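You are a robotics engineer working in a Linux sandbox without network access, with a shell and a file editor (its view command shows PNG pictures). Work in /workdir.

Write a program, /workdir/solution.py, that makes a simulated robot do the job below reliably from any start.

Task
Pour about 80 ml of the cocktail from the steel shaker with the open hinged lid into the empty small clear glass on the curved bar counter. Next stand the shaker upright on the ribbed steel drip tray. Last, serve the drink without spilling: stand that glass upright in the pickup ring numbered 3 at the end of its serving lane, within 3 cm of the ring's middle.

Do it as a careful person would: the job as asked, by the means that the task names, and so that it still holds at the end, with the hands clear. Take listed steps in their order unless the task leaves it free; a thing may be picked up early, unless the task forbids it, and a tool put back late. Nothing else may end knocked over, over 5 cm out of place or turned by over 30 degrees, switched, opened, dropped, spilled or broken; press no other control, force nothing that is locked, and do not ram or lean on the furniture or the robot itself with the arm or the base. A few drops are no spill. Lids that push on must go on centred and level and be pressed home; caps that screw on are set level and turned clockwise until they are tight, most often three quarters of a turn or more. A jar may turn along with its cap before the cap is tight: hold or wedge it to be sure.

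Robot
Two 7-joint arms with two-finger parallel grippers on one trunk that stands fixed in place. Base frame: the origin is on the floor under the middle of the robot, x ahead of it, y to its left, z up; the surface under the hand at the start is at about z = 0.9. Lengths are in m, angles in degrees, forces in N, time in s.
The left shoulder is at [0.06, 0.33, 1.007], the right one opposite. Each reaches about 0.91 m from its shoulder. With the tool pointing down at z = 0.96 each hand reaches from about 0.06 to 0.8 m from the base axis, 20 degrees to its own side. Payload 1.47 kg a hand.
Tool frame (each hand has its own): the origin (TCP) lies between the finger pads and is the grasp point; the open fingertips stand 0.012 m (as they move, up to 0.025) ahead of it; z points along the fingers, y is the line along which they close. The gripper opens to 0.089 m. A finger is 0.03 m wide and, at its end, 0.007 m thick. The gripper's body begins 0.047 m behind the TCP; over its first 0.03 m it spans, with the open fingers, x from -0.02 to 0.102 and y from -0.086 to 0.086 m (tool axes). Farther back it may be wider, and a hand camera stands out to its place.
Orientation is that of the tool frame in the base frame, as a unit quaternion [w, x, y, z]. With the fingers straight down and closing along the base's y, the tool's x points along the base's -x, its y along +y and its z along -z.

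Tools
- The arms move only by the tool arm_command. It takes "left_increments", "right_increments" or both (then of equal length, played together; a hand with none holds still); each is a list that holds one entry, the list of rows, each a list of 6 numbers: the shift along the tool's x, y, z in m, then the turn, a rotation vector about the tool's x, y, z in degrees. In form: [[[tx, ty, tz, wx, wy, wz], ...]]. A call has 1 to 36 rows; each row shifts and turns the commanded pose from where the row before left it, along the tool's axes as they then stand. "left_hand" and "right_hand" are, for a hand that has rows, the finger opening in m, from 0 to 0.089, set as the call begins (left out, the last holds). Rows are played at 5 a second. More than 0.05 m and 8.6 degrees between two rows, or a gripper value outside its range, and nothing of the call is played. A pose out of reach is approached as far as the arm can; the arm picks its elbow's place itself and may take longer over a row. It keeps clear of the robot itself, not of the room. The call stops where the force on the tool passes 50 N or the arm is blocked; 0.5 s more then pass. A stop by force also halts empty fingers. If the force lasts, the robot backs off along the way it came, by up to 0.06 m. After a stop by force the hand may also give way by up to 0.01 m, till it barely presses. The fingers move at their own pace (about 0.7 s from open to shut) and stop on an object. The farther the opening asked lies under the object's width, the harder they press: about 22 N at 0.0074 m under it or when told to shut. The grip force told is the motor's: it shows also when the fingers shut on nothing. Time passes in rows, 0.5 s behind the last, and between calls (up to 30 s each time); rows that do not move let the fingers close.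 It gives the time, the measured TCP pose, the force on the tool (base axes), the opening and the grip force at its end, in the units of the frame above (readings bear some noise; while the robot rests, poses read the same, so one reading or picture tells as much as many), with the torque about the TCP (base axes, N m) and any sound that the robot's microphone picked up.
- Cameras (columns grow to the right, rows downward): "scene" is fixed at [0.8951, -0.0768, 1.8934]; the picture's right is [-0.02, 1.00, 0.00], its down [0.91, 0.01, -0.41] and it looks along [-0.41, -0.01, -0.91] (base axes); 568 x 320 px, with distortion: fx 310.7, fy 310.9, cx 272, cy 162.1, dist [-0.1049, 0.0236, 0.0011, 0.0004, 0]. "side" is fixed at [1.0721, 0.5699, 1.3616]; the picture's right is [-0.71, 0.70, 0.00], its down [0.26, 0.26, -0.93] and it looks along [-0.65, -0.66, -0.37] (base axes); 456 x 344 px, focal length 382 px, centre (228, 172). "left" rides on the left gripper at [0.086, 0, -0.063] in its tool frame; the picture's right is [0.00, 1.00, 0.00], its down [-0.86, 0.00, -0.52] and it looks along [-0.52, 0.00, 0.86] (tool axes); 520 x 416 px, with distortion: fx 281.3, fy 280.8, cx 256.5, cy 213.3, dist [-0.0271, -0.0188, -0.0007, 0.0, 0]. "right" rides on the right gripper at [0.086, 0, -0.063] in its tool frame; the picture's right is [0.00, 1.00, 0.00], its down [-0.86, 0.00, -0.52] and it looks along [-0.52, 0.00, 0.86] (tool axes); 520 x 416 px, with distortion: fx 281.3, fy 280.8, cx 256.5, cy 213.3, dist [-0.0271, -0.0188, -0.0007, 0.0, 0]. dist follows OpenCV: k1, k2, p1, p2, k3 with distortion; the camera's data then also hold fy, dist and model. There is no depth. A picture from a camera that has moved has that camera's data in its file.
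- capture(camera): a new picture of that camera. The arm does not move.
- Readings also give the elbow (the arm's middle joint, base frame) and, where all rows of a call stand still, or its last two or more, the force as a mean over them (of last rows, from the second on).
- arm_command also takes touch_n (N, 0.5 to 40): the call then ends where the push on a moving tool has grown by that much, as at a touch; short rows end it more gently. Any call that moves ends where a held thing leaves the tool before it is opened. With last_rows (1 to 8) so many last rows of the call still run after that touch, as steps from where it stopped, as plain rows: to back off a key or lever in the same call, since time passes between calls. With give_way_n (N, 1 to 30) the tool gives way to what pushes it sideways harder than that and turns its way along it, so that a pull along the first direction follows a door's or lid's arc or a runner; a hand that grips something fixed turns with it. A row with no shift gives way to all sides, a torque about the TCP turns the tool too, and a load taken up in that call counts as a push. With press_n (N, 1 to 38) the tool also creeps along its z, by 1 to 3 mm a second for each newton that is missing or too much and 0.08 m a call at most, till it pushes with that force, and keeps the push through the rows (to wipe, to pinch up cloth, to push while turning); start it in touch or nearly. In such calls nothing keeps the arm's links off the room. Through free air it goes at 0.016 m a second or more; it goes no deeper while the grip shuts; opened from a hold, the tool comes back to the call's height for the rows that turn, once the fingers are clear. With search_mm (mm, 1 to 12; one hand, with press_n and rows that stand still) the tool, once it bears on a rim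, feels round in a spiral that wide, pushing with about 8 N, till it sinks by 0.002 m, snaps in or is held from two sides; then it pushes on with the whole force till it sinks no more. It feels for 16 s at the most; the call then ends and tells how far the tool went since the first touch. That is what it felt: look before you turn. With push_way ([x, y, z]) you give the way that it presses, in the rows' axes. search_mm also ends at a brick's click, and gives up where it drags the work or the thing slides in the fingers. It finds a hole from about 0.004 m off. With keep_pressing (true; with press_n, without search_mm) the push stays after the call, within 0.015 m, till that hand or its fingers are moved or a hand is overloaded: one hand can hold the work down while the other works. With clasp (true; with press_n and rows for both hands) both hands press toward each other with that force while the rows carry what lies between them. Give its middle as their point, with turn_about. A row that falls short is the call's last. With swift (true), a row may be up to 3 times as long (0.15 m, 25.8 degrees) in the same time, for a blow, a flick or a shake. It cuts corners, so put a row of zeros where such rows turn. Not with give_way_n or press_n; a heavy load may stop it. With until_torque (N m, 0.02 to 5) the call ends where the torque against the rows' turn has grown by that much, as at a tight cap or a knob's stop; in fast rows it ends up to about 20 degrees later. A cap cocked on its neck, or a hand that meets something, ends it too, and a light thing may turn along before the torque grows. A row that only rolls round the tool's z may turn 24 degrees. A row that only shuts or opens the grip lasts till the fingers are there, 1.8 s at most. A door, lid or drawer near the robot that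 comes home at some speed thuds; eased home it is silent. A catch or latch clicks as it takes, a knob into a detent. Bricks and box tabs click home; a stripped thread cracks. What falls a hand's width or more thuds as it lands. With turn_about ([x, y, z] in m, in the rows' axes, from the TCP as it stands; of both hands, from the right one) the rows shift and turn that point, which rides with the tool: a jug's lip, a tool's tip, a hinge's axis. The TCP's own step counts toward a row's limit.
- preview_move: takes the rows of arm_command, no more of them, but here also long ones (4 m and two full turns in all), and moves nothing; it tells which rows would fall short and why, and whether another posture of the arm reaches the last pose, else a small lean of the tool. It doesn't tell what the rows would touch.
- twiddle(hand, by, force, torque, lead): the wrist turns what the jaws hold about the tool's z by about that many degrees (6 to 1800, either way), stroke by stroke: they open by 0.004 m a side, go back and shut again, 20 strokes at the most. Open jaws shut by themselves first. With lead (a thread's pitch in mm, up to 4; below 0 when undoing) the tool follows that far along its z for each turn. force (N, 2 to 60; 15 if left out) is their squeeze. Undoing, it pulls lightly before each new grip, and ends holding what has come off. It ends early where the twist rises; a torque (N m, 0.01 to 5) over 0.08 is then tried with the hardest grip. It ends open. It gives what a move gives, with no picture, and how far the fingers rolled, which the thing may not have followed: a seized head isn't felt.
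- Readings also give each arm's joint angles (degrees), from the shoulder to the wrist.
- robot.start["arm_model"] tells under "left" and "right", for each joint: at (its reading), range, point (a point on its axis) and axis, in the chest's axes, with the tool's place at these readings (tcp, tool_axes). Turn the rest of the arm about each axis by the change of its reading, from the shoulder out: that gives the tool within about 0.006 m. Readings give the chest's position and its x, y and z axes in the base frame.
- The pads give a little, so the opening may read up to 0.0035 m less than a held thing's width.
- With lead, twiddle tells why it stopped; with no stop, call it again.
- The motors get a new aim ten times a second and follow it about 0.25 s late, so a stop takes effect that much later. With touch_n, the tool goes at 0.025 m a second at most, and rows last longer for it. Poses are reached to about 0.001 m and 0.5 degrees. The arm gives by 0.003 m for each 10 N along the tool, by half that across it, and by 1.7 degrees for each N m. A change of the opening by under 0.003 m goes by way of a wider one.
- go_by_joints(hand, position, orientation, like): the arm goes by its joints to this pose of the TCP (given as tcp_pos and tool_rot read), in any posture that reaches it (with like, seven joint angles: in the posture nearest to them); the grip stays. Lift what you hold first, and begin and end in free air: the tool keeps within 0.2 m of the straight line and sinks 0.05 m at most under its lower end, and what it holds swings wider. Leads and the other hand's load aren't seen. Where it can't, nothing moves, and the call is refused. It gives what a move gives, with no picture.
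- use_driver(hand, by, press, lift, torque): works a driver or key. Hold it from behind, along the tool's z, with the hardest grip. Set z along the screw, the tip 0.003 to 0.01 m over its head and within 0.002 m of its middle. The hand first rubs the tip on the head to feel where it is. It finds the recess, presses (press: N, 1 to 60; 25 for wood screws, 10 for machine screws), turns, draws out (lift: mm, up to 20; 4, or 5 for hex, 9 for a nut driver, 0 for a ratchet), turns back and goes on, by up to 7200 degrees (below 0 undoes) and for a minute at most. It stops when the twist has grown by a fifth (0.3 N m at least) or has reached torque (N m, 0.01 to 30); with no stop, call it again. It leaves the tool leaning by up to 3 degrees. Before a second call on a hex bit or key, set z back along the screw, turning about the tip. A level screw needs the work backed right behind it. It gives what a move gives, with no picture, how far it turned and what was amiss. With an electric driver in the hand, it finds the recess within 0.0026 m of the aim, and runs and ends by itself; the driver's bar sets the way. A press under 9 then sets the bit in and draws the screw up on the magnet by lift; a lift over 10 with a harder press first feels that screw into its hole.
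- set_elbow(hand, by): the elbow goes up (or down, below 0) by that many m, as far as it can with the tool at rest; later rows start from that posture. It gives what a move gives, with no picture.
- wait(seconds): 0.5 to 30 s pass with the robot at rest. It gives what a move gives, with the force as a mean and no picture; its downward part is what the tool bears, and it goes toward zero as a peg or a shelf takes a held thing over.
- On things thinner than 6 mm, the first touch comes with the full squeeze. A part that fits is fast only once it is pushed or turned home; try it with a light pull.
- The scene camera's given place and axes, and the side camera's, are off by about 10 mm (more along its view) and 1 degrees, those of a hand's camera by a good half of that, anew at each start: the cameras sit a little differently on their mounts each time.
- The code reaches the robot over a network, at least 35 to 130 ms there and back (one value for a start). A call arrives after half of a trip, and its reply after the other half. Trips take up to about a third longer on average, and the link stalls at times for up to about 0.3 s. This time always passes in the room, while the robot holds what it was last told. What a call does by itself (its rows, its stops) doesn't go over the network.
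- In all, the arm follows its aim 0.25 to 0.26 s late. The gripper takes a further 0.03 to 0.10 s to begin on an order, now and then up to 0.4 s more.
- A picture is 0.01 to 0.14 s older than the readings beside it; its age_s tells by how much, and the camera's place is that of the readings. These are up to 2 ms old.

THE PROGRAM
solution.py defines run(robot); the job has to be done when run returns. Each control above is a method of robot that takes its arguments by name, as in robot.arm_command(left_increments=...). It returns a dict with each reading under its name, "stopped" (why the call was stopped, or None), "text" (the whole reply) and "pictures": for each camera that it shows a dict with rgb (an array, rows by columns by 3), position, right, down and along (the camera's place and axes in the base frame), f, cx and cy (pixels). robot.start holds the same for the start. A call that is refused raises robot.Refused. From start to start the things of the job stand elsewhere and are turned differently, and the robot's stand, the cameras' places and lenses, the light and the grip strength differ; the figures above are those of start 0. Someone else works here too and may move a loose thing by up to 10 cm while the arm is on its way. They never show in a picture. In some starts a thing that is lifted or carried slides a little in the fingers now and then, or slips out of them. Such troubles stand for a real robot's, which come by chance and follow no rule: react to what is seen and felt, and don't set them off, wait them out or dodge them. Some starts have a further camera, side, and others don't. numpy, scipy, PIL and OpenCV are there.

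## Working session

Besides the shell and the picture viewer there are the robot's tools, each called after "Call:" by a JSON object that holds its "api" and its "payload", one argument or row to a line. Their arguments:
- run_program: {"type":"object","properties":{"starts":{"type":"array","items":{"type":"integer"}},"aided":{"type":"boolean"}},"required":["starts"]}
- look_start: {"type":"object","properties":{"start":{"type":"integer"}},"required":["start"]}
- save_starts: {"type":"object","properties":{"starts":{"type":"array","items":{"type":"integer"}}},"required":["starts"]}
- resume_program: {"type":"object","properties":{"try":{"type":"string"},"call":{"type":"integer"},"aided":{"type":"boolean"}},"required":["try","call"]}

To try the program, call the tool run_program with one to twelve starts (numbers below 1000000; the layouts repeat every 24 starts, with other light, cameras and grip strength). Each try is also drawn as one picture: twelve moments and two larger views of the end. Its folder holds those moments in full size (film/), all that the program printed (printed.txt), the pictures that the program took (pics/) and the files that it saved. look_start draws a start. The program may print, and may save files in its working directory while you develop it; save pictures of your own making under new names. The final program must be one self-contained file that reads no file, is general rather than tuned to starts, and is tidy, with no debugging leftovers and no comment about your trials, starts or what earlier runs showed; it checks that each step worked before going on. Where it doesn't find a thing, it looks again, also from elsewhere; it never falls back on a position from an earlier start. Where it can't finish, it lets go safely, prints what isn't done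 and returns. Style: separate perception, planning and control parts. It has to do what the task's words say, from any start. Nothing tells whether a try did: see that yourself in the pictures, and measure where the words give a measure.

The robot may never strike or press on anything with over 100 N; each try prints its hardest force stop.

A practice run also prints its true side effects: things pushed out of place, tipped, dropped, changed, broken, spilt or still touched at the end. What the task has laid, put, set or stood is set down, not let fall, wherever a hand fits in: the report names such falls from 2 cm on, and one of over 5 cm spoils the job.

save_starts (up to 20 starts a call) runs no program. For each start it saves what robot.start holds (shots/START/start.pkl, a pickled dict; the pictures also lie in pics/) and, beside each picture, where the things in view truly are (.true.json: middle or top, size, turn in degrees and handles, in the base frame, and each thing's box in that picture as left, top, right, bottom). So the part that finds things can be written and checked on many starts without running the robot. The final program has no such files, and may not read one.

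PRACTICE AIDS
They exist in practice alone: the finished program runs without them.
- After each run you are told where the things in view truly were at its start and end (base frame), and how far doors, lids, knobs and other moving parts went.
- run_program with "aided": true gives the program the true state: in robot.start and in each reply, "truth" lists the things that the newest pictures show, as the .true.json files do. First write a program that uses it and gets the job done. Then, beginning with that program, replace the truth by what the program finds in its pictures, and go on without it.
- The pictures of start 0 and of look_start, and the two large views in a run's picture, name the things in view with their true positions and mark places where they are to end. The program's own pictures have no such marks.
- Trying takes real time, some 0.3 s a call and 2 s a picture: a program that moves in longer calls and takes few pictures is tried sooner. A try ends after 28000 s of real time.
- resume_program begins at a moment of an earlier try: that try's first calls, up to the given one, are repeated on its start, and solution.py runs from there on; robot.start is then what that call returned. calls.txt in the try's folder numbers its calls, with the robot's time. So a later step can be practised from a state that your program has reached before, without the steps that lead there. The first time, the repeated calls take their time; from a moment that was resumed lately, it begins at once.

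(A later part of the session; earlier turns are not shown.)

```bash
cd /workdir && wc -l src/* && cat src/a_head.py src/b_kin.py
```

```text
  139 src/a_head.py
  152 src/b_kin.py
  351 src/c_see.py
  482 src/d_plan.py
  199 src/e_ctl.py
  333 src/f_job.py
 1656 total
"""Pour a drink from the shaker, put the shaker on the drip tray, serve the glass in ring 3.

The parts: the things' shapes, arm kinematics, perception, planning, control and the job.
Lengths are in m and angles in degrees, except joint angles (radians). A pose is a 4 x 4
matrix in the base frame; a thing's own frame stands at the middle of its foot.
"""
from contextlib import suppress
from dataclasses import dataclass, field, replace
from itertools import islice, product
from types import SimpleNamespace

import cv2
import numpy as np
from scipy import ndimage, optimize
from scipy.spatial.transform import Rotation

# ======================================================================================
# The job and the shapes of its things
# ======================================================================================

DRINK_ML = 80.0
RING_NUMBER = 3
COUNTER_Z = 0.9
TRAY_HEIGHT = 0.011
TRAY_SIZE = (0.187, 0.158)      # along and across its ribs
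RING_RADIUS = 0.0465
LANE_WIDTH = 0.055
LABEL_BEFORE = 0.083            # a ring's number stands this far before its middle
NUMERAL_HEIGHT = 0.023
GLASS_FLOOR = (0.0275, 0.003)   # radius and height
SHAKER_BEAD = (0.0415, 0.124)
HINGE = (0.048, 0.168)          # the lid's hinge: out from the shaker's axis, up from its foot
LID_RADIUS = 0.043
LID_LEAN = 25.0                 # the open lid leans outward by this much
NEWTON_PER_ML = 0.00981
EMPTY_SHAKER_ML = 223.0         # the empty shaker weighs as much as this much drink
CAPACITY_TILTS = (45.0, 60.0, 70.0, 74.5, 78.0, 81.3, 84.0, 88.0)
CAPACITY_ML = (420.0, 300.0, 192.0, 138.0, 96.0, 58.0, 33.0, 8.0)   # what the tilted shaker holds
UP = np.array([0.0, 0.0, 1.0])


@dataclass(frozen=True)
class Vessel:
    """A tapered cup, and how it is held: from the side, with the hand's camera on top."""
    name: str
    height: float
    foot_radius: float
    rim_radius: float
    grip_height: float
    grip_pitch: float
    grip_short: float           # the TCP stops this far short of the axis
    grip_width: float

    @property
    def slope(self):
        return (self.rim_radius - self.foot_radius) / self.height


SHAKER = Vessel("shaker", 0.165, 0.032, 0.042, 0.100, 15.0, 0.006, 0.079)
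GLASS = Vessel("glass", 0.085, 0.029, 0.038, 0.060, 30.0, 0.004, 0.074)
TRAY = SimpleNamespace(name="tray")


class Setback(Exception):
    """A step did not work out, and may be tried anew."""


class NoWay(Setback):
    """The arm can't go on as planned."""


class Lost(Setback):
    """A thing is not where it was expected."""

    def __init__(self, name):
        super().__init__(f"the {name} is not in sight")
        self.name = name


class Trouble(Exception):
    """The job can't be finished."""


def heading(azimuth):
    a = np.radians(azimuth)
    return np.array([np.cos(a), np.sin(a), 0.0])


def azimuth_of(vector):
    return float(np.degrees(np.arctan2(vector[1], vector[0])))


def wrapped(angle):
    return (angle + 180.0) % 360.0 - 180.0


def distance(a, b):
    """Distance along the counter."""
    return float(np.hypot(a[0] - b[0], a[1] - b[1]))


def make_pose(position, rotation=np.eye(3)):
    pose = np.eye(4)
    pose[:3, :3], pose[:3, 3] = rotation, position
    return pose


def shifted(pose, offset):
    return make_pose(pose[:3, 3] + offset, pose[:3, :3])


def standing(place, turn=0.0, z=COUNTER_Z):
    """The pose of an upright thing. A shaker's x axis points to its hinge."""
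    return make_pose([place[0], place[1], z], about_z(np.radians(turn)))


def transform(pose, points):
    return np.asarray(points) @ pose[..., :3, :3].swapaxes(-1, -2) + pose[..., None, :3, 3]


def about_z(a):
    c, s, o = np.cos(a), np.sin(a), np.zeros_like(a)
    return np.stack([c, -s, o, s, c, o, o, o, o + 1], -1).reshape(np.shape(a) + (3, 3))


def about_y(a):
    c, s, o = np.cos(a), np.sin(a), np.zeros_like(a)
    return np.stack([c, o, s, o, o + 1, o, -s, o, c], -1).reshape(np.shape(a) + (3, 3))


def lid_frame():
    """The open lid in the shaker's frame: origin at its middle, x away from the hinge, z across."""
    rotation = about_y(np.radians(LID_LEAN - 90.0))
    return make_pose(np.array([HINGE[0], 0.0, HINGE[1]]) + 0.049 * rotation[:, 0], rotation)


LID = lid_frame()


# ======================================================================================
# Kinematics
# ======================================================================================

UPPER_ARM = np.array([0.0525, 0.0, 0.293])
FOREARM = np.array([-0.0775, 0.0, 0.3425])
WRIST_TO_TCP = np.array([-0.076, 0.0, 0.247])
CAMERA_PLACE = np.array([0.086, 0.0, -0.063])
CAMERA_TILT = 31.2              # a hand's camera looks this much lower than the tool points
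OPEN_WIDTH = 0.089
# Joint ranges, narrowed where the arm would be stretched out or fold onto the robot.
JOINT_LOW = np.radians([-175, -74, -175, 26, -175, -93, -175])
JOINT_HIGH = np.radians([175, 118, 175, 172, 175, 178, 175])
# Balls (x, y, z, radius) that cover the left arm, link by link; the right arm is its mirror image.
LINK_BALLS = {
    "upper": [(0, 0, .10, .06), (0, 0, .19, .055)],
    "fore": [(0, -.055, 0, .052), (0, .055, 0, .052), (-.06, 0, 0, .052), (-.0775, 0, .06, .046),
             (-.0775, 0, .12, .046), (-.0775, 0, .175, .046)],
    "strap": [(0, .04, -.125, .038), (0, .07, -.065, .036)],
    "wrist": [(0, -.008, 0, .041), (0, .03, 0, .041), (0, .068, 0, .041), (-.038, 0, .015, .043),
              (-.076, 0, 0, .043), (-.076, 0, .045, .041), (-.076, 0, .09, .041)],
    "tool": [(0, .018, -.125, .039), (0, -.018, -.125, .039), (-.038, 0, -.105, .024),
             (.06, 0, -.093, .012), (.086, 0, -.063, .018),
             (0, .028, -.085, .033), (0, -.028, -.085, .033), (0, .068, -.055, .022),
             (0, -.068, -.055, .022), (0, .06, -.025, .018), (0, -.06, -.025, .018),
             (0, .05, 0, .016), (0, -.05, 0, .016)],
}
BALL_RADII = np.array([ball[3] for balls in LINK_BALLS.values() for ball in balls])
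JAW_BALLS = 8                   # the last ones: palm and fingers
HAND_BALLS = len(LINK_BALLS["wrist"]) + len(LINK_BALLS["tool"])


def tool_axes(yaw, pitch):
    """The tool points along yaw, pitched down, with its camera on top."""
    ahead, p = heading(yaw), np.radians(pitch)
    x, z = ahead * np.sin(p) + UP * np.cos(p), ahead * np.cos(p) - UP * np.sin(p)
    return np.stack([x, np.cross(z, x), z], 1)


def turn_between(a, b):
    """Rotation vector, in a's axes, that leads from pose a to pose b."""
    relative = a[..., :3, :3].swapaxes(-1, -2) @ b[..., :3, :3]
    return Rotation.from_matrix(relative.reshape(-1, 3, 3)).as_rotvec().reshape(relative.shape[:-1])


def blend(a, b, share):
    """Poses part of the way from a to b; share has the shape of the result's leading axes."""
    turn = turn_between(a, b) * share[..., None]
    pose = np.broadcast_to(a, share.shape + (4, 4)).copy()
    step = Rotation.from_rotvec(turn.reshape(-1, 3)).as_matrix().reshape(share.shape + (3, 3))
    pose[..., :3, :3] = a[..., :3, :3] @ step
    pose[..., :3, 3] += (b[..., :3, 3] - a[..., :3, 3]) * share[..., None]
    return pose


def span(a, b, shift, turn):
    """How many steps of at most this shift and turn it takes from pose a to pose b."""
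    return np.maximum(np.linalg.norm(b[..., :3, 3] - a[..., :3, 3], axis=-1) / shift,
                      np.degrees(np.linalg.norm(turn_between(a, b), axis=-1)) / turn)


class Arm:
    """One arm's geometry. Postures may be stacked along leading axes."""

    def __init__(self, name, side):
        self.name, self.side = name, side
        self.shoulder = np.array([0.06, 0.33 * side, 1.007])
        self.sense = np.array([-side, 1, -side, 1, -side, 1, -side], float)

    def links(self, q):
        """Each link's axes and origin."""
        q = np.asarray(q) * self.sense
        swing = about_z(q[..., 0])
        upper = swing @ about_y(q[..., 1]) @ about_z(q[..., 2])
        fore = upper @ about_y(q[..., 3])
        strap = fore @ about_z(q[..., 4])
        wrist = strap @ about_y(q[..., 5])
        elbow = self.shoulder + upper @ UPPER_ARM
        centre = elbow + fore @ FOREARM
        shoulder = np.broadcast_to(self.shoulder, elbow.shape)
        return {"swing": (swing, shoulder), "upper": (upper, shoulder), "fore": (fore, elbow),
                "strap": (strap, centre), "wrist": (wrist, centre),
                "tool": (wrist @ about_z(q[..., 6] + np.pi), centre + wrist @ WRIST_TO_TCP)}

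    def pose(self, q):
        pose = np.zeros(np.shape(q)[:-1] + (4, 4))
        pose[..., :3, :3], pose[..., :3, 3] = self.links(q)["tool"]
        pose[..., 3, 3] = 1.0
        return pose

    def balls(self, q):
        links, mirror = self.links(q), [1, self.side, 1]
        return np.concatenate(
            [links[name][1][..., None, :] + (np.array(balls)[:, :3] * mirror) @ links[name][0].swapaxes(-1, -2)
             for name, balls in LINK_BALLS.items()], -2)

    def follow(self, q, poses):
        """Postures and misses along poses (n, steps, 4, 4), by least joint motion, as the robot goes."""
        postures, misses = [], []
        for k in range(poses.shape[1]):
            for _ in range(2):
                links = self.links(q)
                axes, tcp = links["tool"]
                error = np.hstack([poses[:, k, :3, 3] - tcp,
                                   0.5 * np.cross(axes, poses[:, k, :3, :3], axis=1).sum(2)])
                joints = [("swing", 2), ("swing", 1), ("upper", 2), ("fore", 1), ("strap", 2),
                          ("wrist", 1), ("tool", 2)]
                turn = np.stack([links[n][0][..., i] for n, i in joints], 1) * self.sense[:, None]
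                lever = np.stack([tcp - links[n][1] for n, _ in joints], 1)
                jacobian = np.concatenate([np.cross(turn, lever), turn], 2)
                normal = jacobian.swapaxes(1, 2) @ jacobian + 2e-5 * np.eye(6)
                q = q + (jacobian @ np.linalg.solve(normal, error[..., None]))[..., 0]
            postures.append(q)
            misses.append(np.linalg.norm(error[:, :3], axis=1))
        return np.stack(postures, 1), np.stack(misses, 1)

    def postures(self, pose, rolls):
        """The unflipped postures that reach the pose with these angles of the last joint."""
        roll = np.radians(np.asarray(rolls, float)) * self.sense[6]
        wrist = pose[:3, :3] @ about_z(-roll - np.pi)
        reach = pose[:3, 3] - wrist @ WRIST_TO_TCP - self.shoulder
        a, b = np.linalg.norm(UPPER_ARM), np.linalg.norm(FOREARM)
        bend = ((reach ** 2).sum(1) - a * a - b * b) / (2 * a * b)
        q4 = (np.arccos(np.clip(bend, -1, 1)) + np.arctan2(UPPER_ARM[0], UPPER_ARM[2])
              - np.arctan2(FOREARM[0], FOREARM[2]))
        in_fore = UPPER_ARM @ about_y(q4) + FOREARM
        in_wrist = np.einsum("nji,nj->ni", wrist, reach)
        sine = -in_wrist[:, 1] / (in_fore[:, 0] + 1e-9)
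        valid = (np.abs(bend) < 1) & (np.abs(sine) < 1)
        first, found = np.arcsin(np.clip(sine, -1, 1)), []
        for q5 in (first, np.pi - first):
            q6 = (np.arctan2(in_fore[:, 0] * np.cos(q5), in_fore[:, 2])
                  - np.arctan2(in_wrist[:, 0], in_wrist[:, 2]))
            upper = wrist @ about_y(-q6) @ about_z(-q5) @ about_y(-q4)
            for lean in (1, -1):
                q = np.stack([np.arctan2(lean * upper[:, 1, 2], lean * upper[:, 0, 2]),
                              lean * np.arccos(np.clip(upper[:, 2, 2], -1, 1)),
                              np.arctan2(lean * upper[:, 2, 1], -lean * upper[:, 2, 0]),
                              q4, q5, q6, roll], 1) * self.sense
                q = np.radians(wrapped(np.degrees(q)))
                plain = np.all(np.abs(q[:, [0, 2, 4]]) < np.radians([110, 110, 125]), 1)
                found.append(q[valid & plain & np.all((q > JOINT_LOW) & (q < JOINT_HIGH), 1)])
        return np.vstack(found)


ARMS = {"left": Arm("left", 1), "right": Arm("right", -1)}


def other(arm):
    return ARMS["right" if arm.name == "left" else "left"]
```

```bash
cd /workdir && cat src/c_see.py
```

```text
# ======================================================================================
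# Perception: the things' contours are projected into the hands' pictures and matched to their edges
# ======================================================================================

DOUBT = 0.2                     # what a piece of contour in plain view scores less if no edge follows it
COUNTER_AREA = (np.arange(0.32, 1.04, 0.003), np.arange(-0.5, 0.6, 0.003))
NOMINAL_MOUNT = make_pose(CAMERA_PLACE, about_y(np.radians(-CAMERA_TILT)) @ about_z(np.pi / 2))
# The open left finger in the tool frame: its outline as the hand's camera sees it, and its knuckle.
FINGER = np.array([(0.0137, 0.0540, -0.027), (0.0137, 0.0524, 0.0120), (0.0137, 0.0470, 0.0120),
                   (0.0087, 0.0443, 0.0112), (-0.0144, 0.0443, 0.0112), (-0.0148, 0.0443, -0.026)])
KNUCKLE = np.array([(-0.0148, 0.0443, -0.05), (0.015, 0.075, -0.05), (0.015, 0.066, -0.027)])
# Numerals as lines through points (to the right, up), in shares of their height.
NUMERALS = {
    1: [(-.25, .33), (.03, .43), (.03, -.43), (-.25, -.43), (.3, -.43)],
    2: [(-.27, .36), (0, .44), (.2, .36), (.24, .18), (.05, -.08), (-.26, -.42), (.32, -.42)],
    3: [(-.25, .39), (.05, .44), (.22, .34), (.2, .12), (-.1, .03), (.2, -.06), (.26, -.28), (.05, -.44), (-.28, -.38)],
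    4: [(.14, -.46), (.14, .44), (-.32, -.2), (.36, -.2)],
}


# ---- contours: a stack of points and of their tangents ----

def strokes(corners, count):
    """A contour along a line through the corners."""
    corners = np.asarray(corners, float)
    steps = np.diff(corners, axis=0)
    ends = np.r_[0.0, np.cumsum(np.linalg.norm(steps, axis=1))]
    at = (np.arange(count) + 0.5) / count * ends[-1]
    k = np.searchsorted(ends, at) - 1
    tangents = steps[k] / np.diff(ends)[k, None]
    return np.stack([corners[k] + tangents * (at - ends[k])[:, None], tangents])


def circle(radius, z, count):
    angles = (np.arange(count) + 0.5) * 360.0 / count
    return np.array([[radius * heading(a) + UP * z for a in angles], [heading(a + 90.0) for a in angles]])


def joined(*contours):
    return np.concatenate(contours, -2)


def with_mirror_image(contour):
    return joined(contour, contour * [1, -1, 1])


def placed(contour, positions, rotations=np.eye(3)):
    """The contour at many places."""
    points, tangents = (part @ rotations.swapaxes(-1, -2) for part in contour)
    return points + positions[:, None], tangents


def at_height(places, z):
    return np.column_stack([places[:, :2], np.broadcast_to(z, len(places))])


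def contour_pieces(vessel):
    """Rim, sides, and floor or foot and bead. A piece has an angle from the eye's side (a fixed part and a
    share of the angle to the vessel's side), a radius, a height, and a length round or up the wall."""
    def ring(radius, z, count):
        return [(a, 0, radius, z, 2 * np.pi * radius / count, 0) for a in np.arange(count) * 2 * np.pi / count]

    def front(radius, z):
        return [(0, share, radius, z, 0.3 * radius, 0) for share in np.linspace(-0.8, 0.8, 7)]

    sides = [(0, side, vessel.foot_radius + vessel.slope * z, z, 0, 0.075 * vessel.height)
             for side in (-1, 1) for z in np.linspace(0.1, 0.7, 8) * vessel.height]
    rest = ring(*GLASS_FLOOR, 16) if vessel is GLASS else front(*SHAKER_BEAD) + front(vessel.foot_radius, 0.0)
    return np.array(ring(vessel.rim_radius, vessel.height, 30) + sides + rest, np.float32).T


def vessel_contour(vessel, feet, eye):
    """What an eye sees of a vessel that stands at each of the places."""
    fixed, share, radius, z, round_, up = contour_pieces(vessel)
    x, y, rise = (eye - feet).astype(np.float32).T[..., None]
    to_side = np.arccos(np.minimum((vessel.foot_radius + vessel.slope * rise) / np.hypot(x, y), 0.9))
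    angle = np.arctan2(y, x) + fixed + share * to_side
    cos, sin, out = np.cos(angle), np.sin(angle), up * vessel.slope
    points = np.stack(np.broadcast_arrays(radius * cos, radius * sin, z), -1) + feet[:, None].astype(np.float32)
    return points, np.stack(np.broadcast_arrays(out * cos - round_ * sin, out * sin + round_ * cos, up), -1)


FINGER_CONTOUR = with_mirror_image(joined(strokes(FINGER[0:2], 14), strokes(FINGER[1:3], 4),
                                          strokes(FINGER[3:5], 10), strokes(FINGER[4:6], 12)))
LID_CONTOUR = np.stack([transform(LID, circle(LID_RADIUS, 0.0, 32)[0]), circle(LID_RADIUS, 0.0, 32)[1] @ LID[:3, :3].T])


LANE_MARKS = joined(circle(RING_RADIUS, 0.0, 48), strokes([(-0.06, -0.03, 0.0), (-0.06, 0.03, 0.0)], 10),
                    *[strokes([(-0.065, y, 0.0), (0.3, y, 0.0)], 60) for y in (-LANE_WIDTH / 2, 0.0, LANE_WIDTH / 2)])[0]


# ---- pictures ----

@dataclass(frozen=True)
class Shot:
    """A picture from a hand, and the balls (x, y, z, radius) of what may stand in its way."""
    hand: str
    picture: dict
    screens: np.ndarray


def blur(image, sigma):
    return cv2.GaussianBlur(image, (0, 0), sigma)


def edge_tensor(rgb, scale=1.0):
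    """Each pixel's edge as a vector at twice its angle, and its energy."""
    smooth = blur(rgb.astype(np.float32), 0.6 * scale)
    gx, gy = (cv2.Scharr(smooth, cv2.CV_32F, *order, scale=scale / 32) for order in ((1, 0), (0, 1)))
    tensor = blur(np.dstack([(gx * gx - gy * gy).sum(2), 2 * (gx * gy).sum(2), (gx * gx + gy * gy).sum(2)]), 0.6 * scale)
    return tensor[..., :2], tensor[..., 2]


def edge_field(rgb, scale=1.0):
    """The edges, scaled so that a faint one that stands out of the grain counts much like a strong one."""
    edges, energy = edge_tensor(rgb, scale)
    grain = np.exp(blur(np.log(energy + 0.05), 8.0 * scale))
    return 2 * edges / (energy + blur(energy, 1.5 * scale) + grain)[..., None]


class View:
    """A shot made ready for matching. offset is how far the camera sits off its nominal place, in the tool frame."""

    def __init__(self, shot, offset=np.zeros(3), scale=1.0):
        picture = shot.picture
        self.rgb, self.edges = picture["rgb"], edge_field(picture["rgb"], scale)
        self.focal = (float(picture["f"]), float(picture.get("fy", picture["f"])))
        self.centre = (float(picture["cx"]), float(picture["cy"]))
        self.bend = [float(k) for k in picture.get("dist", (0, 0))[:2]]
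        axes = np.array([picture[axis] for axis in ("right", "down", "along")]).T
        self.tool = make_pose(picture["position"], axes) @ np.linalg.inv(NOMINAL_MOUNT)
        self.pose = self.tool @ shifted(NOMINAL_MOUNT, offset)
        self.depth = np.full(self.rgb.shape[:2], 9.0, np.float32)      # how far each pixel sees unhindered
        self.screen(shot.screens)

    @property
    def eye(self):
        return self.pose[:3, 3]

    def local(self, points):
        return (points - self.eye).astype(np.float32) @ self.pose[:3, :3].astype(np.float32)

    def pixels(self, local):
        x, y = (local[..., k] / np.maximum(local[..., 2], 0.005) for k in (0, 1))
        square = np.minimum(x * x + y * y, 2.0)
        scale = 1 + square * (self.bend[0] + square * self.bend[1])
        return x * scale * self.focal[0] + self.centre[0], y * scale * self.focal[1] + self.centre[1]

    def screen(self, balls):
        """Leave out what lies behind the balls."""
        rows, columns = np.ogrid[:self.depth.shape[0], :self.depth.shape[1]]
        x, y = (columns - self.centre[0]) / self.focal[0], (rows - self.centre[1]) / self.focal[1]
        length = np.sqrt(x * x + y * y + 1)
        for centre, radius in zip(self.local(balls[:, :3]), balls[:, 3]):
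            if centre[2] > radius:
                hidden = x * centre[0] + y * centre[1] + centre[2] > length * np.sqrt(centre @ centre - radius ** 2)
                self.depth[hidden] = np.minimum(self.depth[hidden], centre[2])

    def screen_fingers(self):
        for mirror in ([1, 1, 1], [1, -1, 1]):
            corners = self.pixels(self.local(transform(self.tool, np.vstack([FINGER, KNUCKLE]) * mirror)))
            outline = [np.int32(np.column_stack(corners))]
            cv2.fillPoly(self.depth, outline, 0.0)
            cv2.polylines(self.depth, outline, True, 0.0, 9)
        return self

    def screen_marks(self, lanes, tray):
        """Leave out the strong edges of the lanes, the rings and the tray."""
        marks = np.zeros(self.depth.shape, np.uint8)
        for lane in lanes:
            points = self.local(transform(lane, LANE_MARKS))
            points = points[points[:, 2] > 0.05]
            for u, v, depth in zip(*self.pixels(points), points[:, 2]):
                cv2.circle(marks, (int(u), int(v)), int(0.007 * self.focal[0] / depth) + 1, 1, -1)
        points = self.local(transform(tray, 1.06 * TRAY_EDGE[0]))
        if points[:, 2].min() > 0.03:
            cv2.fillPoly(marks, [np.int32(np.column_stack(self.pixels(points)))], 1)
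        self.depth[(marks > 0) & (cv2.dilate(edge_tensor(self.rgb)[1], None) > 15.0)] = 0.0

    def sees(self, local):
        return (local[..., 2] > 0.01) & (local[..., 2] < cv2.remap(self.depth, *self.pixels(local), cv2.INTER_NEAREST))

    def support(self, points, tangents):
        """How well edges follow each of many contours: about 0.4 for a true one, 0 if hidden, -DOUBT for a false one."""
        local, tangents = self.local(points), tangents.astype(np.float32) @ self.pose[:3, :3].astype(np.float32)
        du, dv = (tangents[..., k] * local[..., 2] - local[..., k] * tangents[..., 2] for k in (0, 1))
        square = du * du + dv * dv + 1e-16
        edge = cv2.remap(self.edges, *self.pixels(local), cv2.INTER_LINEAR)
        along = (edge[..., 0] * (dv * dv - du * du) - edge[..., 1] * 2 * du * dv) / square
        fit = along * np.abs(along) / (np.hypot(edge[..., 0], edge[..., 1]) + 1e-3)
        length = np.sqrt(square) / np.maximum(local[..., 2], 0.03) ** 2
        return ((fit - DOUBT) * self.sees(local) * length).sum(-1) / length.sum(-1)


# ---- searching ----

def grid(*axes):
    return np.stack(np.meshgrid(*axes, indexing="ij"), -1).reshape(-1, len(axes))


def score_map(score, axes):
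    trials = grid(*axes)
    scores = [score(trials[k:k + 4000]) for k in range(0, len(trials), 4000)]
    return np.concatenate(scores).reshape([len(axis) for axis in axes])


def peaks(scores, axes, count, apart=3):
    """The places and heights of a map's highest peaks."""
    tops = np.flatnonzero(scores == ndimage.maximum_filter(scores, apart))
    tops = tops[np.argsort(-scores.flat[tops])[:count]]
    return grid(*axes)[tops], scores.flat[tops]


def climb(score, starts, steps):
    """Refine each start with ever finer steps. Gives the results and their scores, the best first."""
    pattern = grid(*[(-1, 0, 1)] * len(steps)) * steps
    for scale in (1.0, 1.0, 0.5, 0.5, 0.25):
        trials = starts[:, None] + pattern * scale
        scores = np.array([score(around) for around in trials])
        starts = trials[np.arange(len(trials)), scores.argmax(1)]
    order = np.argsort(-scores.max(1))
    return starts[order], scores.max(1)[order]


def search(score, axes, count=12):
    return climb(score, peaks(score_map(score, axes), axes, count)[0], [(axis[1] - axis[0]) / 2 for axis in axes])


def around(middle, reach, step):
    return middle + step * np.arange(-int(reach / step), int(reach / step) + 1)


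def agreement(views, score, axes=COUNTER_AREA):
    """The sum of the views' scores over the counter; each view may be a few mm off."""
    total = sum(cv2.dilate(score_map(lambda places: score(view, places), axes), np.ones((5, 5))) for view in views)
    return blur(total, 1.2)


# ---- the things ----

def camera_offset(shots):
    """Where a hand's camera truly sits, from where its open fingers are in the pictures."""
    view = View(shots[0])
    view.edges, view.depth[:] = np.mean([edge_field(shot.picture["rgb"]) for shot in shots], 0), 9.0
    axes = view.tool[:3, :3]
    return search(lambda offsets: view.support(*placed(FINGER_CONTOUR, view.tool[:3, 3] - offsets @ axes.T, axes)),
                  [around(0.0, 0.019, 0.001)] * 3)[0][0]


def vessel_support(vessel, view, feet):
    return view.support(*vessel_contour(vessel, feet, view.eye))


def tray_contours():
    """The tray's edge, and pieces along its ribs."""
    x, y = np.array(TRAY_SIZE) / 2
    edge = strokes([(x, y, 0), (-x, y, 0), (-x, -y, 0), (x, -y, 0), (x, y, 0)], 40)
    ribs = joined(*[strokes([(-x, across, 0), (x, across, 0)], 5) for across in np.linspace(-0.92, 0.92, 16) * y])
    return edge, ribs


TRAY_EDGE, TRAY_RIBS = tray_contours()


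def turned_support(view, contour, trials, z):
    """The support of a level contour at trials (x, y, turn)."""
    return view.support(*placed(contour, at_height(trials, z), about_z(np.radians(trials[:, 2]))))


def find_tray(views, middle, reach):
    def support(trials, *contours):
        return sum(turned_support(view, contour, trials, COUNTER_Z + TRAY_HEIGHT) for view in views for contour in contours)

    axes = [around(middle[0], reach[0], 0.02), around(middle[1], reach[1], 0.02), np.arange(-90.0, 90.0, 15.0)]
    x, y, turn = search(lambda trials: support(trials, TRAY_RIBS), axes, 3)[0][0]
    found, scores = search(lambda trials: support(trials, TRAY_RIBS, TRAY_RIBS, TRAY_EDGE) / 3,
                           [around(x, 0.025, 0.003), around(y, 0.025, 0.003), around(turn, 8.0, 2.0)], 3)
    return standing(found[0], found[0][2], COUNTER_Z + TRAY_HEIGHT), scores[0]


def lane_sides(start, end):
    return with_mirror_image(strokes([(start, LANE_WIDTH / 2, 0.0), (end, LANE_WIDTH / 2, 0.0)], 12))


def find_lanes(views):
    """The poses of the pickup rings, with x along their lanes, from right to left."""
    sides, axes = lane_sides(-0.1, 0.2), (np.arange(-0.6, 0.75, 0.003), np.arange(-40.0, 40.0, 1.0))
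    scores = agreement(views, lambda view, trials: turned_support(view, sides, np.insert(trials, 0, 0.95, 1), COUNTER_Z), axes)
    found = [(*trial,score) for trial, score in zip(*peaks(scores, axes, 6, (101, 161))) if score > 0.8]
    return [ring_on(views, standing((0.95, y), turn)) for y, turn,_ in sorted(found)]


def ring_on(views, lane):
    """The ring lies where the lane begins."""
    parts = ((circle(RING_RADIUS, 0.0, 32), 1.0), (lane_sides(-0.04, 0.04), 0.5), (lane_sides(-0.15, -0.07), -0.5))

    def support(view, places):
        feet = transform(lane, at_height(places, 0.0))
        return sum(weight * view.support(*placed(contour, feet, lane[:3, :3])) for contour, weight in parts)

    axes = (np.arange(-0.35, 0.15, 0.003), around(0.0, 0.016, 0.003))
    return lane @ standing(peaks(agreement(views, support, axes), axes, 1)[0][0], z=0.0)


def numeral_image(number):
    image = np.full((240, 240), 255, np.uint8)
    cv2.polylines(image, [np.int32(120 + np.array(NUMERALS[number]) * [184, -184])], False, 0, 30)
    return blur(cv2.resize(image, (30, 30), interpolation=cv2.INTER_AREA).astype(np.float32), 1.2)


def read_label(views, lane):
    """How much the label before a ring looks like each numeral, summed over the views."""
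    steps = np.arange(21.5, -22, -1) * NUMERAL_HEIGHT / 23
    patch = transform(lane, at_height(grid(steps - LABEL_BEFORE, steps), 0.0)).reshape(44, 44, 3)
    votes = np.zeros(len(NUMERALS))
    for view in views:
        local = view.local(patch)
        if view.sees(local).mean() > 0.95:
            label = cv2.remap(view.rgb.mean(2, dtype=np.float32), *view.pixels(local), cv2.INTER_CUBIC)
            likeness = np.array([cv2.matchTemplate(label, numeral_image(n), cv2.TM_CCOEFF_NORMED).max() for n in NUMERALS])
            votes += (likeness - likeness.mean()) * (likeness.max() > 0.8)
    return dict(zip(NUMERALS, votes))


def lid_support(views, foot, turns):
    rotations = about_z(np.radians(turns))
    return sum(view.support(*placed(LID_CONTOUR, np.tile(foot, (len(turns), 1)), rotations)) for view in views)


def held_poses(vessel, tool, trials):
    """The held vessel's poses for trials: how far its rim is off (ahead, aside, up), and its pitch and roll."""
    upright = tool @ np.linalg.inv(grasp_pose(vessel, np.eye(4), 0.0))
    rotations = upright[:3, :3] @ Rotation.from_euler("yx", trials[:, 3:], degrees=True).as_matrix()
    return transform(upright, trials[:, :3] + UP * vessel.height) - rotations[..., 2] * vessel.height, rotations


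def find_held(vessel, shot, offset):
    rim = circle(vessel.rim_radius, vessel.height, 48)
    coarse, fine = View(shot, offset, 3.0), View(shot, offset)

    def support(view):
        return lambda trials: view.support(*placed(rim, *held_poses(vessel, view.tool, trials)))

    axes = [around(0.0, 0.03, 0.002), around(0.0, 0.0061, 0.002), np.arange(-0.044, 0.009, 0.002), around(0.0, 30.0, 5.0), np.zeros(1)]
    starts = peaks(score_map(support(coarse), axes), axes, 8)[0]
    starts = climb(support(coarse), starts, [0.001, 0.001, 0.001, 2.0, 2.0])[0]
    found, scores = climb(support(fine), starts, [0.0005, 0.0005, 0.0005, 1.0, 1.0])
    foot, rotation = held_poses(vessel, fine.tool, found[:1])
    return np.linalg.inv(fine.tool) @ make_pose(foot[0], rotation[0]), scores[0], found[0]
```

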